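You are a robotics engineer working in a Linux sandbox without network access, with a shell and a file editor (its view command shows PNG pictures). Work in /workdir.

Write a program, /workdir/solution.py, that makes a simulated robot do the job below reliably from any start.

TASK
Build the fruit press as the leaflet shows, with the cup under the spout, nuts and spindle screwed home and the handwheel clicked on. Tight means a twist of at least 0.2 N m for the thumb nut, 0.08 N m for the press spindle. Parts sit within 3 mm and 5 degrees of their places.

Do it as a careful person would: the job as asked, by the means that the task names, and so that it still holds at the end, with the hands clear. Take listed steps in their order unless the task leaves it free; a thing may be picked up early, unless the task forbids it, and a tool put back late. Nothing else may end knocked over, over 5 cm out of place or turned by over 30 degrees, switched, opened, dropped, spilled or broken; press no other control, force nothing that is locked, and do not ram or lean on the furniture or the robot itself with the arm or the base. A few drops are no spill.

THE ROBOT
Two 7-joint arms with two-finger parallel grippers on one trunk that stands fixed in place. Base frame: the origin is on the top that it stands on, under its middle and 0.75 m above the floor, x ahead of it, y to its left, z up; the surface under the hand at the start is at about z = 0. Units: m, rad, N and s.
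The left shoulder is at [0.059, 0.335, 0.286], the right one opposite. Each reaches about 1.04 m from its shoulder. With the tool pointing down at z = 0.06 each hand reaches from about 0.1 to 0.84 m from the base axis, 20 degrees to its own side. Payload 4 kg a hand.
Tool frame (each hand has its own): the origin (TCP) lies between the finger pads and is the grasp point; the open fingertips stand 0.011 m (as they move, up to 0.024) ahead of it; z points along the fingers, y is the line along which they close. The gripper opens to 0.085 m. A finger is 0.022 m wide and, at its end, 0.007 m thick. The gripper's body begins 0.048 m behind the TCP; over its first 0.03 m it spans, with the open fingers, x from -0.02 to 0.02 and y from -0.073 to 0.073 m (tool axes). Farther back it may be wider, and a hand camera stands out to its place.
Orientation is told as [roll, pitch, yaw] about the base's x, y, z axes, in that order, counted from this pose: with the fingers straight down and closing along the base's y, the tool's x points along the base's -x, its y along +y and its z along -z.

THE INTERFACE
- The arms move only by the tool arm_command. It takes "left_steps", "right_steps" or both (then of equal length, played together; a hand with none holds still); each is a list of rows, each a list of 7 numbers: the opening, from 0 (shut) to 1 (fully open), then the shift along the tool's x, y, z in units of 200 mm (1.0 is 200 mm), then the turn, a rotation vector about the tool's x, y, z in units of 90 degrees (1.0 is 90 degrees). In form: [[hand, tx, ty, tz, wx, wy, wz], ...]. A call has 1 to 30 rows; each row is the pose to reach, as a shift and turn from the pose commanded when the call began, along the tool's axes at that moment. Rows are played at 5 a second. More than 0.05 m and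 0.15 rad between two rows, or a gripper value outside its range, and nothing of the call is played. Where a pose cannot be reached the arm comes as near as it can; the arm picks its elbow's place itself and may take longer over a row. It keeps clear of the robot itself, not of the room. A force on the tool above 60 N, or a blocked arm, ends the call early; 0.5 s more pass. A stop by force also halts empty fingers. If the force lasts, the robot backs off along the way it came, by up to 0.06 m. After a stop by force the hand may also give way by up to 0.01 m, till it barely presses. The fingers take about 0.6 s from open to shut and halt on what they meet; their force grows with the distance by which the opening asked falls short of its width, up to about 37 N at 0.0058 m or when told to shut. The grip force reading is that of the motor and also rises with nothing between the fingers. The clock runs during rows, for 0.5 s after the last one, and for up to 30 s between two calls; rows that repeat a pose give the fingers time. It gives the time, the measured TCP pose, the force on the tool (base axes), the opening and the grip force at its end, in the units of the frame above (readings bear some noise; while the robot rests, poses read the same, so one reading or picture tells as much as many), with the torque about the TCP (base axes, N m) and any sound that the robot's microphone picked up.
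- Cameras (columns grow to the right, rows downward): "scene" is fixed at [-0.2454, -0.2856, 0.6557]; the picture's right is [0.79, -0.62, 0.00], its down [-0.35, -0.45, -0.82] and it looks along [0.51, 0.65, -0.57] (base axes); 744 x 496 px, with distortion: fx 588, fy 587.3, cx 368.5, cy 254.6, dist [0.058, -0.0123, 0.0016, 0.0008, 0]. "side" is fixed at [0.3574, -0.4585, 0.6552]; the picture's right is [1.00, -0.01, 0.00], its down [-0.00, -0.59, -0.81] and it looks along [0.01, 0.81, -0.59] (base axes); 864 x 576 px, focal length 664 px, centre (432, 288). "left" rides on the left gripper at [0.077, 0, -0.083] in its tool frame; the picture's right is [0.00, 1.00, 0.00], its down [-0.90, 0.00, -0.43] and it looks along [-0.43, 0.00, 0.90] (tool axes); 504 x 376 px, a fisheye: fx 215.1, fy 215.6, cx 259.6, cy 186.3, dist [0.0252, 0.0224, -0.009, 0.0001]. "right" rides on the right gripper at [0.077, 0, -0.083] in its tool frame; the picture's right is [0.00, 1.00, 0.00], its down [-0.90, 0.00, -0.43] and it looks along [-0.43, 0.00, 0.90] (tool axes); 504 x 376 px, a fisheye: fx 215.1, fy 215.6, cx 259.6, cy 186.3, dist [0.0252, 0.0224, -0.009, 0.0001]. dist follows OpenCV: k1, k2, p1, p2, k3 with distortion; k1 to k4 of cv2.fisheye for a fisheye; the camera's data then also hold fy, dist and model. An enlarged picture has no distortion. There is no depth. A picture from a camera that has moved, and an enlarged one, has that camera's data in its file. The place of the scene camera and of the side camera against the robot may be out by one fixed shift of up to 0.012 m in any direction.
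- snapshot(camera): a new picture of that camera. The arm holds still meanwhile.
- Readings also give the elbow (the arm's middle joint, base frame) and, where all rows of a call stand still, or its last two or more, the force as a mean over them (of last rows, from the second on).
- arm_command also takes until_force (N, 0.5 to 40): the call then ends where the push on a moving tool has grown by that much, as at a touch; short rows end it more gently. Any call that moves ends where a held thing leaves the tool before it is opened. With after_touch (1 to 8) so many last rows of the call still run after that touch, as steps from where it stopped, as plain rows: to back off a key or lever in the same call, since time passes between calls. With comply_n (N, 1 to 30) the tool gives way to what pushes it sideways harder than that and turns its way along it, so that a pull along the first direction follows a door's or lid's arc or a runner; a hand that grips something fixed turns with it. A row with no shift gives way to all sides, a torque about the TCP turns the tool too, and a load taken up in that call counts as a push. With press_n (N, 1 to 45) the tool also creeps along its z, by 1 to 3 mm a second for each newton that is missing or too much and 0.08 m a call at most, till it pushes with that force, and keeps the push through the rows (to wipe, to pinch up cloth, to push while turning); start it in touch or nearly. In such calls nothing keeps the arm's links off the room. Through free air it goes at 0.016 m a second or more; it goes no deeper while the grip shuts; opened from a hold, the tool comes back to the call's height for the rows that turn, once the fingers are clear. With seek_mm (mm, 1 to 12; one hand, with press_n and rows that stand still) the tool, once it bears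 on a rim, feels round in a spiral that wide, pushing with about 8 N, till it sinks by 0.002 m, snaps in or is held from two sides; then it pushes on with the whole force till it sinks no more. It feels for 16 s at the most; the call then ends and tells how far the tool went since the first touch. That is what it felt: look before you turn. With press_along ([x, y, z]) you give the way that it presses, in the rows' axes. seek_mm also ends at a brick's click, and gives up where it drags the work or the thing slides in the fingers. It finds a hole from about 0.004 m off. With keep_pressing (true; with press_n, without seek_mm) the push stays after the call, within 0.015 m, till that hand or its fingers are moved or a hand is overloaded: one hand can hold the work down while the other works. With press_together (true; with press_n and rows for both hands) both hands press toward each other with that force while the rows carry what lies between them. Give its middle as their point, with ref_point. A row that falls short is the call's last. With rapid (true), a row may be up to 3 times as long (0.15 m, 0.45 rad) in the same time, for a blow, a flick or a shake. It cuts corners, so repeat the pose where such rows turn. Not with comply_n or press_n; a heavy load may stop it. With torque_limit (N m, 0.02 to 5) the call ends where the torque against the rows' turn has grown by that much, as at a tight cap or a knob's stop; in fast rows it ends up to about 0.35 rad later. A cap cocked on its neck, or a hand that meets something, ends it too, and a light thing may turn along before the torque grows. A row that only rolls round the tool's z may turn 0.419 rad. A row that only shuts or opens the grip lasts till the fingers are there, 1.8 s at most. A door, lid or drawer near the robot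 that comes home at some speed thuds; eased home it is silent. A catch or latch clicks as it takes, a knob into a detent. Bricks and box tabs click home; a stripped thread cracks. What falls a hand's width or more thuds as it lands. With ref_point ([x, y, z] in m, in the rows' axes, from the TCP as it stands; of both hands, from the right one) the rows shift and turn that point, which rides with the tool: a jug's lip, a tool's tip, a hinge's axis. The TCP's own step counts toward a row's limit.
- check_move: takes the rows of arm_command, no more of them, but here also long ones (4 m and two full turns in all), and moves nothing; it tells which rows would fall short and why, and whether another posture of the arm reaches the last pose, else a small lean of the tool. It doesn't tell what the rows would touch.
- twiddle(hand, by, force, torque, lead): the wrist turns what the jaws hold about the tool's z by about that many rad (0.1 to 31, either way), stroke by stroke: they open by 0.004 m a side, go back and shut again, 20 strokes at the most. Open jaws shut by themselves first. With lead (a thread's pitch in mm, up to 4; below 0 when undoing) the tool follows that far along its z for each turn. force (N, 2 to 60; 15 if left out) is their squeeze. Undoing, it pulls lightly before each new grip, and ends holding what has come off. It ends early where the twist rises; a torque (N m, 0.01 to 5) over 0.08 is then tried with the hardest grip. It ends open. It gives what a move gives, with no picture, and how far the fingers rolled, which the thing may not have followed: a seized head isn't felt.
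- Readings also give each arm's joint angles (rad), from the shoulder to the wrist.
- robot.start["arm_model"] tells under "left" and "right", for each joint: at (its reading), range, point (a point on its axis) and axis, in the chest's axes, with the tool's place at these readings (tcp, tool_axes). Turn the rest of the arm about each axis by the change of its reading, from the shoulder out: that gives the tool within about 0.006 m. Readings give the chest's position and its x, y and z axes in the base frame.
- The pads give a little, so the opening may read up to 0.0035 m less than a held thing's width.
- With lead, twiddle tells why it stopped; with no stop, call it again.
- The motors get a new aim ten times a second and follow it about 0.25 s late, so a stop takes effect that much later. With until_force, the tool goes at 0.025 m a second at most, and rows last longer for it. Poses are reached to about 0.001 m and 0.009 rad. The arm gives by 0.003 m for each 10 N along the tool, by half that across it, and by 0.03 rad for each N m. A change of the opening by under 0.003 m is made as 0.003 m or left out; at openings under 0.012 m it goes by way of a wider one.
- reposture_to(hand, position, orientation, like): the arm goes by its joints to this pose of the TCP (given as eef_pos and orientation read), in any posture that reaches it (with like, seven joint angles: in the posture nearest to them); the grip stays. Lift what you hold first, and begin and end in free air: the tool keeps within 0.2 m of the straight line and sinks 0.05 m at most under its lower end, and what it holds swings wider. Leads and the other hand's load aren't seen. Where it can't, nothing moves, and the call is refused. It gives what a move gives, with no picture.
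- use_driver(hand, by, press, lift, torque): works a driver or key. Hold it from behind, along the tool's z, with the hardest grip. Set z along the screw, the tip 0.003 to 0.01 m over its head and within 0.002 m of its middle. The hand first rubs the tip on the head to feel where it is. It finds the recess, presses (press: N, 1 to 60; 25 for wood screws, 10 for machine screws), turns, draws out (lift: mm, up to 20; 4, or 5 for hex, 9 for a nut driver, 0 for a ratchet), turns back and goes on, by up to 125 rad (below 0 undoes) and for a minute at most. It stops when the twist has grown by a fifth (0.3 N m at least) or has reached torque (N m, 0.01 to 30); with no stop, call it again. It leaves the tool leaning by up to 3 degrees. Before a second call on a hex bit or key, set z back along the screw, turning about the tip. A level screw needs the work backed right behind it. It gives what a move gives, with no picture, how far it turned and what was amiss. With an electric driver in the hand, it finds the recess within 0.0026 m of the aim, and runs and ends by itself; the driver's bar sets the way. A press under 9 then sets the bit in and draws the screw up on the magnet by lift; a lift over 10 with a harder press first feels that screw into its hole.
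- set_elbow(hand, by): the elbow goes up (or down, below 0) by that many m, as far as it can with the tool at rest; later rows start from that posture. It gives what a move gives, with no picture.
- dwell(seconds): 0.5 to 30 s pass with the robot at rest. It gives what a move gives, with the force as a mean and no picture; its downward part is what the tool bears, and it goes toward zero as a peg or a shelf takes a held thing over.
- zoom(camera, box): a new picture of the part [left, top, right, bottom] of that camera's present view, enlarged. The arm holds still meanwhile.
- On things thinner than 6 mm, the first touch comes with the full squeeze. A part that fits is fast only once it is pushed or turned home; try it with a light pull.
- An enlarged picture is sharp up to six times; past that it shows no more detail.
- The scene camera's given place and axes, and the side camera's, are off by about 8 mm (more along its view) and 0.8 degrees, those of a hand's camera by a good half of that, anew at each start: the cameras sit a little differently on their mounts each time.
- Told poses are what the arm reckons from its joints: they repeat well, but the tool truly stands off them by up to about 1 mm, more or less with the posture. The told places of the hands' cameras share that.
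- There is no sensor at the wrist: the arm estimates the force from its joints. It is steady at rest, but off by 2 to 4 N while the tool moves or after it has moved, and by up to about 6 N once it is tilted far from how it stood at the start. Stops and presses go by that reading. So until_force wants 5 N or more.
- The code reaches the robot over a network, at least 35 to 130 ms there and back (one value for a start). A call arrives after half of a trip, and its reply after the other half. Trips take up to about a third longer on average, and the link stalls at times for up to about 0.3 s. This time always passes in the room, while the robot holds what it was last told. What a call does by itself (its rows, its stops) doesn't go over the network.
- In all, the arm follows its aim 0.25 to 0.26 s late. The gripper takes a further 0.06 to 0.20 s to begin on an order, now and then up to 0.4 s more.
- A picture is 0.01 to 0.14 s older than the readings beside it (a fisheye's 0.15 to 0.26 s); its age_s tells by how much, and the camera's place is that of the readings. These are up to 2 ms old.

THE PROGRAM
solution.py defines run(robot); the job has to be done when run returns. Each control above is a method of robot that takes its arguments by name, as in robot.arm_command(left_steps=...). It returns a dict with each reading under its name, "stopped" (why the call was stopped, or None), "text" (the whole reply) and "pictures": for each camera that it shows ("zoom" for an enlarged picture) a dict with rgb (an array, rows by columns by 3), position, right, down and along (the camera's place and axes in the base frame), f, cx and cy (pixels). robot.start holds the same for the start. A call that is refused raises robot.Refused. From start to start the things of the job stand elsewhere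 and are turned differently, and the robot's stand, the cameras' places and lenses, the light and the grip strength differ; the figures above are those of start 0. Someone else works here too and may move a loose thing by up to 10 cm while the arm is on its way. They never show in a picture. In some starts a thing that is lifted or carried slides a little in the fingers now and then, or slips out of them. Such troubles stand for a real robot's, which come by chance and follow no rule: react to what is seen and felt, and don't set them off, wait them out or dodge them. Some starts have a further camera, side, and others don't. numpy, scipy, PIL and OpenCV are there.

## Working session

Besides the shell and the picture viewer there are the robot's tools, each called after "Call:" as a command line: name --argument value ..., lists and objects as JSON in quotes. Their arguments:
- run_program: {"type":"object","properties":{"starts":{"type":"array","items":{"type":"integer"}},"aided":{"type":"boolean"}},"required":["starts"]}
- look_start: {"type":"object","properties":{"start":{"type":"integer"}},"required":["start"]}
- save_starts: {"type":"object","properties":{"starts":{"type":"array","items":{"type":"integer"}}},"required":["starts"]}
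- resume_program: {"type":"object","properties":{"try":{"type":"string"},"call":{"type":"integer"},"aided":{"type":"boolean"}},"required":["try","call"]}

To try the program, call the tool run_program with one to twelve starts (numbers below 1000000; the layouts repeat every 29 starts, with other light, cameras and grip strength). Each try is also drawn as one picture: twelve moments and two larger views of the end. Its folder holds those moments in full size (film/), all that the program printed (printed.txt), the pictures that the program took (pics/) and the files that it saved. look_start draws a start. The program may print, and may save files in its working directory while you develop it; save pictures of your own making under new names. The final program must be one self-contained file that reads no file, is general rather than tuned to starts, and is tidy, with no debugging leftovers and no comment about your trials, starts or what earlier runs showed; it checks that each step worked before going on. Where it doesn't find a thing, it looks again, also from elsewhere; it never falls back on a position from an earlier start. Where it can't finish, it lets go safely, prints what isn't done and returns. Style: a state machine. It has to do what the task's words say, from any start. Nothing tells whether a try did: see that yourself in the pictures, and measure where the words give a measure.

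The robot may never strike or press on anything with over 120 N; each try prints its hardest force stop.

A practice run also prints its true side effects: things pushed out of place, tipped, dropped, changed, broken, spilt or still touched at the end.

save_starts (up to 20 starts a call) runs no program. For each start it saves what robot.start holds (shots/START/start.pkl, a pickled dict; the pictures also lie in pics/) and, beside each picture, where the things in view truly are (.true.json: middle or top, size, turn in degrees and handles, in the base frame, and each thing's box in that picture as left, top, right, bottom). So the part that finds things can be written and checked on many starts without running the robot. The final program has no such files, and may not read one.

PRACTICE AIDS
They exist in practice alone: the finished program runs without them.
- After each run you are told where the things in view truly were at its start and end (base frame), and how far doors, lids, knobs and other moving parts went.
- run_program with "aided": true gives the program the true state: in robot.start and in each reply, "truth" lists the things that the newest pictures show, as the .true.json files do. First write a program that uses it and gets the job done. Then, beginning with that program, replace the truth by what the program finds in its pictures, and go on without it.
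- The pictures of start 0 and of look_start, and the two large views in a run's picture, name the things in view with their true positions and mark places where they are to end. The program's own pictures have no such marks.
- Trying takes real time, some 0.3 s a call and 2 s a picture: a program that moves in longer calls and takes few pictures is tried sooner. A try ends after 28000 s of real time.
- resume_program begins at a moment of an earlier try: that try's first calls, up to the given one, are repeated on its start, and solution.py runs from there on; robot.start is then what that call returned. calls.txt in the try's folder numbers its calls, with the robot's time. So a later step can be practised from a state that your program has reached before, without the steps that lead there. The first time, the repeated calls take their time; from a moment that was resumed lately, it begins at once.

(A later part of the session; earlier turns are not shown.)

```bash
cd /workdir; ls; cat build.py; cat src/a_geometry.py src/b_shapes.py
```

```text
__pycache__
build.py
core.py
dev
dev0.py
dev1.py
ex1.py
ex2.py
ex3.py
ex4.py
ex5.py
mont.py
pics
runs
shots
solution.py
src
start0
tmp
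x0.py
x1.py
import glob,sys
src=''.join(open(f).read() for f in sorted(glob.glob('/workdir/src/*.py')))
open('/workdir/core.py','w').write(src)
extra=''.join('\n'+open(f).read() for f in sys.argv[1:])
open('/workdir/solution.py','w').write(src.rstrip('\n')+'\n'+extra)
print(len(src.splitlines()),'lines')
"""Builds the fruit press.

The hand cameras survey the table and find every part by its edges. A state machine then takes the
parts in the leaflet's order: look, grip, carry, fit, check. Lengths are in mm and poses are 4 x 4
matrices in the base frame; angles are in degrees, except for joints and rotation vectors (rad).
"""
import functools
import itertools
from dataclasses import dataclass, field

import cv2
import numpy as np
from scipy import ndimage
from scipy.spatial.transform import Rotation

# ------------------------------------------------------------------------------------- geometry

inv = np.linalg.inv
norm = np.linalg.norm


def frame(position=(0, 0, 0), axes=np.eye(3)):
    pose = np.eye(4)
    pose[:3, :3], pose[:3, 3] = axes, position
    return pose


def shift(x=0.0, y=0.0, z=0.0):
    return frame((x, y, z))


def turn(axis, degrees):
    c, s = np.cos(np.radians(degrees)), np.sin(np.radians(degrees))
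    i, j = {"x": (1, 2), "y": (2, 0), "z": (0, 1)}[axis]
    pose = np.eye(4)
    pose[i, i], pose[i, j], pose[j, i], pose[j, j] = c, -s, s, c
    return pose


def flat(x, y, yaw, z=0.0):
    return shift(x, y, z) @ turn("z", yaw)


def twist(vector):
    """The pose for a shift and a rotation vector."""
    return frame(vector[:3], Rotation.from_rotvec(vector[3:]).as_matrix())


def untwist(pose):
    return np.r_[pose[:3, 3], Rotation.from_matrix(pose[:3, :3]).as_rotvec()]


def apply(pose, points):
    return np.asarray(points) @ pose[:3, :3].T + pose[:3, 3]


def raised(pose, height):
    return shift(z=height) @ pose


def yaw_of(pose):
    return np.degrees(np.arctan2(pose[1, 0], pose[0, 0]))


def angle_between(a, b):
    return np.degrees(np.arctan2(norm(np.cross(a, b)), np.dot(a, b)))


def wrap(angle, period=360.0):
    return (angle + period / 2) % period - period / 2


def polygon(sides, radius, start=0.0):
    angles = np.radians(start) + 2 * np.pi * np.arange(sides) / sides
    return radius * np.c_[np.cos(angles), np.sin(angles)]


def hexagon(apothem):
    return polygon(6, apothem / np.cos(np.pi / 6))


def rectangle(x0, x1, y0, y1):
    return np.array([[x0, y0], [x1, y0], [x1, y1], [x0, y1]], float)


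def spun(corners, degrees):
    return np.asarray(corners) @ turn("z", degrees)[:2, :2].T


def distance_to_segment(points, a, b):
    share = np.clip((points - a) @ (b - a) / ((b - a) @ (b - a)), 0, 1)
    return norm(points - a - share[..., None] * (b - a), axis=-1)


# --------------------------------------------------------------------------------------- shapes


class Shape:
    """A thing's sharp edges, round sides and convex solids, in its own frame."""

    SPACING = 3.0

    def __init__(self):
        self.edges = np.empty((0, 6))
        self.rounds = []
        self.solids = []

    def line(self, a, b):
        a, b = np.array(a, float), np.array(b, float)
        count = int(np.clip(norm(b - a) / self.SPACING, 2, 30))
        share = np.arange(1, count + 1)[:, None] / (count + 1)
        along = np.tile((b - a) / norm(b - a), (count, 1))
        self.edges = np.r_[self.edges, np.c_[a + share * (b - a), along]]
        return self

    def path(self, corners, z):
        for a, b in zip(corners, corners[1:]):
            self.line((*a, z), (*b, z))
        return self

    def outline(self, corners, z):
        return self.path([*corners, corners[0]], z)

    def ring(self, radius, z, at=(0, 0), span=(0, 360)):
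        count = int(np.clip(np.radians(span[1] - span[0]) * radius / self.SPACING, 24, 90))
        angles = np.radians(np.interp(np.arange(count) + 0.5, (0, count), span))
        c, s = np.cos(angles), np.sin(angles)
        self.edges = np.r_[self.edges, np.c_[at[0] + radius * c, at[1] + radius * s, z + 0 * c, -s, c, 0 * c]]
        return self

    def prism(self, corners, z0, z1):
        corners = np.array(corners, float)
        normals = (np.roll(corners, -1, 0) - corners)[:, ::-1] * (1, -1)
        normals /= norm(normals, axis=1)[:, None] * np.sign((normals * (corners - corners.mean(0))).sum())
        planes = np.r_[np.c_[normals, 0 * normals[:, 0], (normals * corners).sum(1)], [[0, 0, 1, z1], [0, 0, -1, -z0]]]
        vertices = np.array([(*corner, z) for z in (z0, z1) for corner in corners])
        self.solids.append((vertices, planes))
        return self

    def block(self, corners, z0, z1):
        """A prism with the edges of both its faces."""
        return self.prism(corners, z0, z1).outline(corners, z0).outline(corners, z1)

    def sides(self, radius, z0, z1, at=(0, 0)):
        self.rounds.append((radius, z0, z1, np.array(at, float)))
        return self

    def rod(self, radius, z0, z1, at=(0, 0)):
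        return self.sides(radius, z0, z1, at).prism(polygon(24, radius) + at, z0, z1)

    def wall(self, inner, outer, z0, z1):
        """The solid between two outlines with equally many corners."""
        for k in range(len(inner)):
            self.prism([inner[k - 1], outer[k - 1], outer[k], inner[k]], z0, z1)
        return self

    def points(self, eye):
        """Edge points with their directions, the outlines of round sides as seen from the eye included."""
        found = [self.edges]
        for radius, z0, z1, at in self.rounds:
            count = int(np.clip((z1 - z0) / 2, 4, 14))
            towards = eye[:2] - at
            spread = np.arccos(min(radius / (norm(towards) + 1e-6), 1))
            for angle in np.arctan2(towards[1], towards[0]) + np.array([-spread, spread]):
                rows = np.tile([*(at + radius * np.array([np.cos(angle), np.sin(angle)])), 0, 0, 0, 1.0], (count, 1))
                rows[:, 2] = np.linspace(z0, z1, count + 2)[1:-1]
                found.append(rows)
        found = np.concatenate(found)
        return found[:, :3], found[:, 3:]

    def hides(self, points, eye, margin):
        """Which points a solid, grown by the margin, hides from the eye."""
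        hidden = np.zeros(len(points), bool)
        for _, planes in self.solids:
            outside = points @ planes[:, :3].T - planes[:, 3] - margin
            rate = (eye - points) @ planes[:, :3].T
            crossing = -outside / np.where(abs(rate) < 1e-9, 1e-9, rate)
            hidden |= np.where(rate < 0, crossing, 0).max(1).clip(0) < np.where(rate >= 0, crossing, 1).min(1)
        return hidden

    def vertices(self):
        return np.concatenate([vertices for vertices, _ in self.solids])

    def skin(self):
        """Points all over the solids' surfaces."""
        found = [self.vertices]
        for vertices, planes in self.solids:
            ticks = [np.linspace(low, high, int((high - low) / 7) + 2) for low, high in zip(vertices.min(0), vertices.max(0))]
            grid = np.stack(np.meshgrid(*ticks), -1).reshape(-1, 3)
            depth = (planes[:, 3] - grid @ planes[:, :3].T).min(1)
            found.append(grid[(depth > -0.01) & (depth < 3)])
        return np.concatenate(found)

    def centre(self):
        return (self.vertices.min(0) + self.vertices.max(0)) / 2

    def radius(self):
        return norm(self.vertices - self.centre, axis=1).max()


POST_Y, POST_TOP, STUD_TOP, PLATFORM, SEAT_X = 83.0, 167.0, 201.0, 60.0, 96.0
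STAVE_RADIUS, STAVE_LENGTH = 39.5, 70.0
RACK_SLOTS = [shift(x, y, 12) for x in (-36, 36) for y in (-40, 0, 40)]


def stand_shape():
    """x points from the platform's middle to the cup's seat."""
    shape = Shape().prism(rectangle(-69, 69, -99, 99), 0, 11).prism(rectangle(0, 129, -32, 32), 0, 11)
    for z in (2, 10):
        shape.path([(-70, -88), (-70, 88)], z).path([(130, -21), (130, 21)], z)
        for side in (1, -1):
            for a, b in (((-58, 100), (58, 100)), ((70, 88), (70, 36)), ((73, 33), (118, 33))):
                shape.path(np.array([a, b]) * (1, side), z)
    for at in ((0, POST_Y), (0, -POST_Y)):
        shape.rod(7, 30, POST_TOP, at).ring(7, POST_TOP, at).rod(4, POST_TOP, STUD_TOP - 1, at).ring(3.1, STUD_TOP, at)
    shape.ring(69.5, PLATFORM - 2).prism(polygon(36, 69.5), 50, PLATFORM - 2)
    return shape.ring(25, 15, (SEAT_X, 0)).ring(22.4, 15, (SEAT_X, 0))


def cup_shape():
    shape = Shape().ring(21, 38.6).ring(18.7, 38.6).ring(21, 0).sides(21, 0, 38.6)
    return shape.prism(polygon(24, 21), 0, 38.6)


def pan_shape():
    """x points along the spout."""
    shape = Shape().ring(62, 23, span=(14, 346)).ring(58.5, 23, span=(14, 346)).ring(62, 0, span=(20, 340))
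    shape.outline(hexagon(33.6), 16).prism(hexagon(33.6), 0, 16).prism(polygon(24, 62), 0, 4)
    for k in range(6):
        shape.path(spun([(48.2, -12), (48.2, 12)], 30 + 60 * k), 18)
        shape.outline(spun([(39, 0), (48.6, -6), (48.6, 6)], 60 * k), 16)
    for k in range(1, 24):
        shape.prism(spun(rectangle(58.5, 61.4, -8.2, 8.2), 15 * k), 0, 23)
    for side in (1, -1):
        shape.path([(64, 11.8 * side), (86, 11.8 * side), (86, 9 * side), (64, 9 * side)], 13.7)
    return shape.prism(rectangle(58, 86, -11.8, 11.8), 0, 13.7)


def stave_shape():
    corners = rectangle(-18, 18, -4, 4)
    shape = Shape().block(corners, 0, STAVE_LENGTH)
    for corner in corners:
        shape.line((*corner, 0), (*corner, STAVE_LENGTH))
    return shape


def hoop_shape():
    """x points to a corner."""
    shape = Shape().outline(hexagon(48.5), 16).outline(hexagon(36.5), 16).outline(hexagon(48.5), 0)
    return shape.wall(hexagon(36.5), hexagon(48.5), 0, 16)


def plunger_shape():
    return Shape().ring(34, 12).ring(34, 2).rod(34, 0, 12).rod(9, 14, 77).ring(7.8, 78)


def yoke_shape():
    shape = Shape().block(rectangle(-99, 99, -15, 15), 0, 16).ring(13, 20).ring(6.75, 20).rod(13, 16, 20)
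    return shape.ring(4.7, 16, (POST_Y, 0)).ring(4.7, 16, (-POST_Y, 0))


def collar_shape(outer, inner, height):
    return Shape().ring(outer, height).ring(inner, height).ring(outer, 0).rod(outer, 0, height)


def spindle_shape():
    """From the tip up: thread, head and the handwheel's pin."""
    shape = Shape().rod(5.3, 1.5, 26).rod(14, 26, 41).rod(5, 41, 53)
    return shape.ring(3.8, 0).ring(14, 26).ring(14, 41).ring(3.7, 54)


def wheel_shape():
    return Shape().ring(27.3, 14).ring(27.3, 0).ring(12, 16).prism(polygon(24, 27.3), 0, 14).prism(polygon(12, 11), 14, 18)


def rack_shape():
    return Shape().block(rectangle(-66, 66, -56, 56), 0, 12)


def leaflet_shape():
    """A leaning sheet; x points from the middle of its lower edge to its back."""
    shape, rise = Shape(), np.array([0.5, 0, 0.866])
    corners = [np.array([0, y, 2.0]) + length * rise for y, length in ((-210, 0), (210, 0), (210, 300), (-210, 300))]
    for a, b in zip(corners, np.roll(corners, 1, 0)):
        shape.line(a, b)
    for length in range(0, 300, 15):
        shape.prism(rectangle((length + 1) * rise[0], 165, -210, 210), length * rise[2], (length + 15) * rise[2])
    return shape


def fingertip(gap):
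    """How far the fingertips stand ahead of the TCP."""
    return np.sqrt(58.0**2 - (gap / 2 - 6) ** 2) - 34


@functools.lru_cache(maxsize=None)
def gripper_shape(gap):
    """The hand in the tool frame; its edges are those of the light strip on each finger pad."""
    shape, tip, half = Shape(), fingertip(gap), gap / 2
    for side in (1, -1):
        for start, end, width, outer in ((0, 6, 11, 8), (6, 28, 11, 13), (28, 38, 11, 20), (38, 44, 13, 26), (44, 52, 18, 34), (52, 66, 20, 48)):
            shape.prism(rectangle(-width, width, half, min(half + outer, 75)) * (1, side), tip - end, tip - start)
        for y in (half + 1.6, half + 6.65):
            shape.line((11, side * y, tip - 36.6), (11, side * y, tip - 2.6))
        for z in (tip - 36.6, tip - 2.6):
            shape.line((11, side * (half + 1.6), z), (11, side * (half + 6.65), z))
    knuckles = min(half + 64, 75)
    shape.prism(rectangle(-20, 20, -knuckles, knuckles), -93, -48).prism(polygon(12, 44), -170, -80)
    shape.prism(rectangle(-56, -30, -18, 18), -118, -80).prism(rectangle(30, 80, -46, 46), -170, -135)
    return shape


CAMERA_BODY = Shape().prism(rectangle(66, 102, -16, 16), -114, -79).prism(rectangle(38, 70, -16, 16), -130, -100)
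```

```bash
cd /workdir; cat src/c_vision.py src/d_arms.py
```

```text
# --------------------------------------------------------------------------------------- vision

CAMERA_MOUNT = frame((76.8, 0, -82.5), [[0, -0.90268, -0.43031], [1, 0, 0], [0, -0.43031, 0.90268]])


@dataclass
class Lens:
    """A hand camera: its fisheye's data and how far it sits off its told mount."""

    data: dict
    error: np.ndarray = field(default_factory=lambda: np.zeros(6))

    @property
    def mount(self):
        return CAMERA_MOUNT @ twist(self.error)

    def box_around(self, ray, half_angle):
        """The square of the fisheye picture that spans an angle (rad) to each side of a ray."""
        data = self.data
        off_axis = np.arctan2(norm(ray[:2]), ray[2])
        bent = off_axis * (1 + np.dot(data["dist"][:4], off_axis ** np.array([2, 4, 6, 8])))
        middle = np.array([data["cx"], data["cy"]]) + data["f"] * bent * ray[:2] / (norm(ray[:2]) + 1e-9)
        size = np.array(data["rgb"].shape[1::-1])
        half = np.clip(data["f"] * half_angle, size[0] / 12, size[1] / 2)
        middle = np.clip(middle, half, size - half)
        return [int(round(value)) for value in (*(middle - half), *(middle + half))]


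class View:
    """An enlarged picture of a hand camera, with the pose and opening that the hand had."""

    def __init__(self, picture, lens, tcp, gap):
        left, _, right = np.linalg.svd(np.array([picture["right"], picture["down"], picture["along"]]).T)
        self.tool = frame(tcp, left @ right @ CAMERA_MOUNT[:3, :3].T)
        self.lens, self.gap = lens, gap
        self.rgb = np.asarray(picture["rgb"], np.uint8)
        self.focal, self.middle = picture["f"], np.array([picture["cx"], picture["cy"]])

    @property
    def camera(self):
        return self.tool @ self.lens.mount

    @property
    def gripper(self):
        return gripper_shape(round(self.gap, 1)), self.tool

    def pixels(self, seen):
        """Pixels of points given in the camera's frame."""
        return self.middle + self.focal * seen[..., :2] / np.maximum(seen[..., 2:], 1e-3)

    def project(self, points):
        return self.pixels(apply(inv(self.camera), points))

    def inside(self, pixels, border=4):
        return ((pixels >= border) & (pixels < np.array(self.rgb.shape[1::-1]) - 1 - border)).all(-1)

    def blurred(self, sigma):
        """The picture on a root scale, where dark edges count as much as bright ones."""
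        return cv2.GaussianBlur(16 * np.sqrt(self.rgb.astype(np.float32) + 8), (0, 0), sigma)

    def nearest_edges(self, pixels, normals, reach):
        """Offset (px) and contrast of the best edge within reach along each normal."""
        step = max(0.5, reach / 12)
        image = self.blurred(max(0.8, step))
        offsets = step * np.arange(-np.ceil(reach / step) - 2, np.ceil(reach / step) + 2.5)
        profile = 0
        for aside in (-3 * step, 0, 3 * step):
            starts = pixels + aside * normals[:, ::-1] * (1, -1)
            grid = (starts[:, None] + offsets[:, None] * normals[:, None]).astype(np.float32)
            profile = profile + cv2.remap(image, grid, None, cv2.INTER_CUBIC, borderMode=cv2.BORDER_REPLICATE) / 3
        slope = norm(profile[:, 2:] - profile[:, :-2], axis=2)
        before, here, after, offsets = slope[:, :-2], slope[:, 1:-1], slope[:, 2:], offsets[2:-2]
        merit = np.where((here > before) & (here >= after), np.sqrt(here) * np.exp(-((offsets / reach) ** 2)), 0)
        best = np.arange(len(pixels)), merit.argmax(1)
        a, b, c = before[best], here[best], after[best]
        return offsets[best[1]] + step * 0.5 * (a - c) / np.minimum(a - 2 * b + c, -1e-6), np.where(merit[best] > 0, b, 0)


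class Matches:
    """The edge points of a shape that one view shows, each paired with an edge of the picture."""

    FAINTEST = 2.5

    def __init__(self, view, shape, pose, reach, others=()):
        self.view, camera = view, view.camera
        eye = apply(inv(pose), camera[:3, 3])
        points, along = shape.points(eye)
        to_camera = inv(camera) @ pose
        seen = apply(to_camera, points)
        shown = (seen[:, 2] > 10) & view.inside(view.pixels(seen))
        shown[shown] = ~shape.hides(points[shown], eye, -0.5)
        for other, place in others:
            if shown.any():
                local = apply(inv(place) @ pose, points[shown])
                shown[shown] = ~other.hides(local, apply(inv(place), camera[:3, 3]), 0.5)
        self.points, pixels = points[shown], view.pixels(seen[shown])
        tangents = view.pixels(apply(to_camera, self.points + 0.1 * along[shown])) - pixels
        self.normals = tangents[:, ::-1] * (1, -1) / (norm(tangents, axis=1)[:, None] + 1e-12)
        self.scale = view.focal / np.median(seen[shown, 2]) if shown.any() else 1.0
        self.reach = max(reach * self.scale, 1.5)
        offsets, contrast = view.nearest_edges(pixels, self.normals, self.reach) if shown.any() else np.zeros((2, 0))
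        self.targets = pixels + offsets[:, None] * self.normals
        self.weights = np.where(contrast > self.FAINTEST, np.minimum(contrast / 12, 1), 0)

    def linearise(self, pose):
        """Misses (mm), their weights, and their slopes by a twist of the thing and of the camera."""
        to_camera = inv(self.view.camera) @ pose
        seen = apply(to_camera, self.points)
        misses = ((self.view.pixels(seen) - self.targets) * self.normals).sum(1)
        weights = self.weights / (1 + (misses / max(self.reach / 4, 0.5)) ** 2)
        slope = np.c_[self.normals, -(self.normals * seen[:, :2]).sum(1) / seen[:, 2]] * self.view.focal / seen[:, 2:] / self.scale
        local = slope @ to_camera[:3, :3]
        return misses / self.scale, weights, np.c_[local, np.cross(self.points, local)], -np.c_[slope, np.cross(seen, slope)]

    def agreeing(self, pose):
        """For each point, whether the picture has an edge right on it."""
        return (self.weights > 0) & (abs(self.linearise(pose)[0]) < max(0.4, 0.9 / self.scale))


def fit(shape, pose, views, doubt, reaches, others=(), axes=np.eye(4)):
    """Moves a shape onto the edges of the views; returns its pose and the share of its edges that are there.

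    doubt is how far the pose may be off (3 in mm, 3 in degrees), along the axes given in the thing's frame.
    """
    stiffness = 1 / np.r_[doubt[:3], np.radians(doubt[3:])] ** 2
    turned, lever = axes[:3, :3], np.cross(np.eye(3), axes[:3, 3])
    to_own = np.block([[turned, lever @ turned], [np.zeros((3, 3)), turned]])
    first, moved, matches = pose, np.zeros(6), []
    for reach in reaches:
        matches = [Matches(view, shape, pose, reach, [*others, view.gripper]) for view in views]
        for _ in range(4):
            system, pull = np.diag(stiffness), stiffness * moved
            for match in matches:
                misses, weights, slopes, _ = match.linearise(pose)
                slopes = slopes @ to_own
                system = system + slopes.T @ (slopes * weights[:, None])
                pull = pull + slopes.T @ (weights * misses)
            moved = moved - np.linalg.solve(system, pull)
            pose = first @ axes @ twist(moved) @ inv(axes)
    agreeing = np.concatenate([match.agreeing(pose) for match in matches])
    return pose, agreeing.sum() / max(len(agreeing), 15)


def calibrate(lens, finger_views, shape, pose, views, reaches):
    """Finds how the camera sits on its mount, from the hand's own fingers and a thing seen from several sides."""
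    stiffness = 1 / np.array([5, 5, 8, 0.015, 0.015, 0.015, 50, 50, 1.0, 0.002, 0.002, 0.5]) ** 2
    first, moved = pose, np.r_[lens.error, np.zeros(6)]
    for reach in reaches:
        fingers = [Matches(view, *view.gripper, min(reach, 2.0)) for view in finger_views]
        matches = [Matches(view, shape, pose, reach, [view.gripper]) for view in views]
        for _ in range(4):
            system, pull = np.diag(stiffness), stiffness * moved
            for match in fingers + matches:
                on_hand = match in fingers
                misses, weights, by_thing, by_camera = match.linearise(match.view.tool if on_hand else pose)
                slopes = np.c_[by_camera, by_thing * (not on_hand)]
                weights = weights * (4 if on_hand else 0.3)
                system = system + slopes.T @ (slopes * weights[:, None])
                pull = pull + slopes.T @ (weights * misses)
            moved = moved - np.linalg.solve(system, pull)
            lens.error, pose = moved[:6], first @ twist(moved[6:])
    return pose


# ----------------------------------------------------------------------------------------- arms

SHOULDERS = {"left": np.array([60, 330, 285.8]), "right": np.array([60, -330, 285.8])}
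JOINT_SIGNS = {"left": np.array([-1, 1, 1, 1, 1, 1, 1]), "right": np.array([1, 1, -1, 1, -1, 1, -1])}
JOINT_LIMITS = np.array([3.054, 2.199, 3.054, 2.531, 3.054, 2.042, 3.054])
UPPER_ARM, FOREARM, WRIST = 420.8, 314.4, 309.5
PARKED = np.array([0, -0.15, 0, 0.7, 0, 1.3, 0])
DOWN = np.diag([-1.0, 1.0, -1.0, 1.0])
FULL_OPENING = 85.0


def pointing(yaw, pitch=0.0):
    """Fingers down, camera opposite the yaw's direction; a positive pitch raises the camera."""
    return turn("z", yaw) @ turn("y", pitch) @ DOWN


def ball_joint(angles):
    return turn("z", angles[0]) @ turn("y", angles[1]) @ turn("z", angles[2])


def ball_angles(axes):
    return np.array([np.arctan2(axes[1, 2], axes[0, 2]), np.arccos(np.clip(axes[2, 2], -1, 1)), np.arctan2(axes[2, 1], -axes[2, 0])])


def forward(side, joints):
    """The elbow's and the wrist's place and the tool's pose."""
    angles = np.degrees(joints * JOINT_SIGNS[side])
    elbow = frame(SHOULDERS[side]) @ ball_joint(angles[:3]) @ shift(z=UPPER_ARM)
    wrist = elbow @ turn("y", angles[3]) @ shift(z=FOREARM)
    return elbow[:3, 3], wrist[:3, 3], wrist @ ball_joint(angles[4:] + (0, 0, 180)) @ shift(z=WRIST)


def posture(side, tool, swivel=0.0):
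    """Joints for a tool pose, with the elbow swivelled (degrees) from straight up; None if out of range."""
    wrist = tool[:3, 3] - WRIST * tool[:3, 2] - SHOULDERS[side]
    length = norm(wrist)
    cosine = (length**2 - UPPER_ARM**2 - FOREARM**2) / (2 * UPPER_ARM * FOREARM)
    if abs(cosine) > 0.97:
        return None
    bend = np.arccos(cosine)
    lean = np.arccos(wrist[2] / length) - np.arctan2(FOREARM * np.sin(bend), UPPER_ARM + FOREARM * cosine)
    bearing = np.arctan2(wrist[1], wrist[0])
    shoulder = np.array([bearing, lean, 0.0])
    upper = ball_joint(np.degrees(shoulder))
    if swivel:
        upper = twist(np.r_[0, 0, 0, np.radians(swivel) * wrist / length]) @ upper
        shoulder = ball_angles(upper)
        if abs(shoulder[2]) > np.pi / 2:
            shoulder = wrap(shoulder * (1, -1, 1) + (np.pi, 0, np.pi), 2 * np.pi)
    hand = ball_angles((upper @ turn("y", np.degrees(bend))).T @ tool @ turn("z", 180))
    joints = np.r_[shoulder, bend, hand] * JOINT_SIGNS[side]
    return joints if (abs(joints) < JOINT_LIMITS - 0.03).all() else None


def swivel_of(side, joints):
    elbow, wrist, _ = forward(side, joints)
    line, upper = wrist - SHOULDERS[side], elbow - SHOULDERS[side]
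    aside = np.cross(line, (0, 0, 1))
    return np.degrees(np.arctan2(upper @ aside, upper @ np.cross(aside, line) / norm(line)))


class Hand:
    """One arm with its gripper and camera."""

    def __init__(self, robot, side):
        self.robot, self.side = robot, side
        self.lens = Lens(robot.start["pictures"][side])
        self.read(robot.start)
        self.aim, self.opening = self.tool, min(self.gap, FULL_OPENING)

    def read(self, reply):
        def reading(name):
            return np.array(reply[f"{self.side}_{name}"], float)

        axes = Rotation.from_euler("xyz", reading("orientation")).as_matrix()
        self.tool = frame(1000 * reading("eef_pos"), axes) @ DOWN
        self.joints, self.force = reading("joint angles"), reading("force")
        self.gap = 1000 * float(reading("finger_gap"))
        self.reply = reply

    def call(self, control, **arguments):
        """Works a control; afterwards the aim is where the tool is. Returns why it stopped early, if it did."""
        self.read(getattr(self.robot, control)(**arguments))
        self.aim = self.tool
        return self.reply["stopped"]

    def play(self, poses, **options):
        """Plays one row for each pose."""
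        steps = [untwist(inv(self.aim) @ pose) / np.repeat([200, np.pi / 2], 3) for pose in poses]
        rows = [[self.opening / FULL_OPENING, *map(float, step)] for step in steps]
        stopped = self.call("arm_command", **{f"{self.side}_steps": rows}, **options)
        if not stopped and "press_n" not in options and "comply_n" not in options:
            self.aim = poses[-1]
        return stopped

    def move(self, goal, pace=30.0, settle=2, **options):
        """Goes straight to a pose, by about pace mm a row."""
        start, way = self.aim, untwist(inv(self.aim) @ goal)
        count = int(max(norm(way[:3]) / pace, norm(way[3:]) / 0.13)) + 1
        poses = [start @ twist(way * k / count) for k in range(1, count + 1)] + [goal] * settle
        for first in range(0, len(poses), 30):
            stopped = self.play(poses[first:first + 30], **options)
            if stopped:
                return stopped
        return None

    def home_in(self, goal, within=0.35):
        """Moves, and takes up what the joints' friction leaves over."""
        for _ in range(5):
            miss = untwist(inv(self.tool) @ goal)
            if norm(miss[:3]) < within and norm(miss[3:]) < 0.005:
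                break
            if self.move(self.aim @ twist(miss)):
                break

    def set_opening(self, opening, rows=3):
        self.opening = float(np.clip(opening, 0, FULL_OPENING))
        return self.play([self.aim] * rows)

    def swing(self, joints):
        """Goes by the joints to a posture."""
        tool = forward(self.side, joints)[2]
        angles = Rotation.from_matrix((tool @ DOWN)[:3, :3]).as_euler("xyz")
        stopped = self.call("reposture_to", hand=self.side, position=(tool[:3, 3] / 1000).tolist(), orientation=angles.tolist(), like=joints.tolist())
        if not stopped:
            self.aim = tool
        return stopped

    def look(self, point, radius):
        """An enlarged picture of the ball around a point."""
        ray = apply(inv(self.tool @ self.lens.mount), point)
        box = self.lens.box_around(ray, np.arctan2(radius, norm(ray)))
        return View(self.robot.zoom(camera=self.side, box=box)["pictures"]["zoom"], self.lens, self.tool[:3, 3], self.gap)
```

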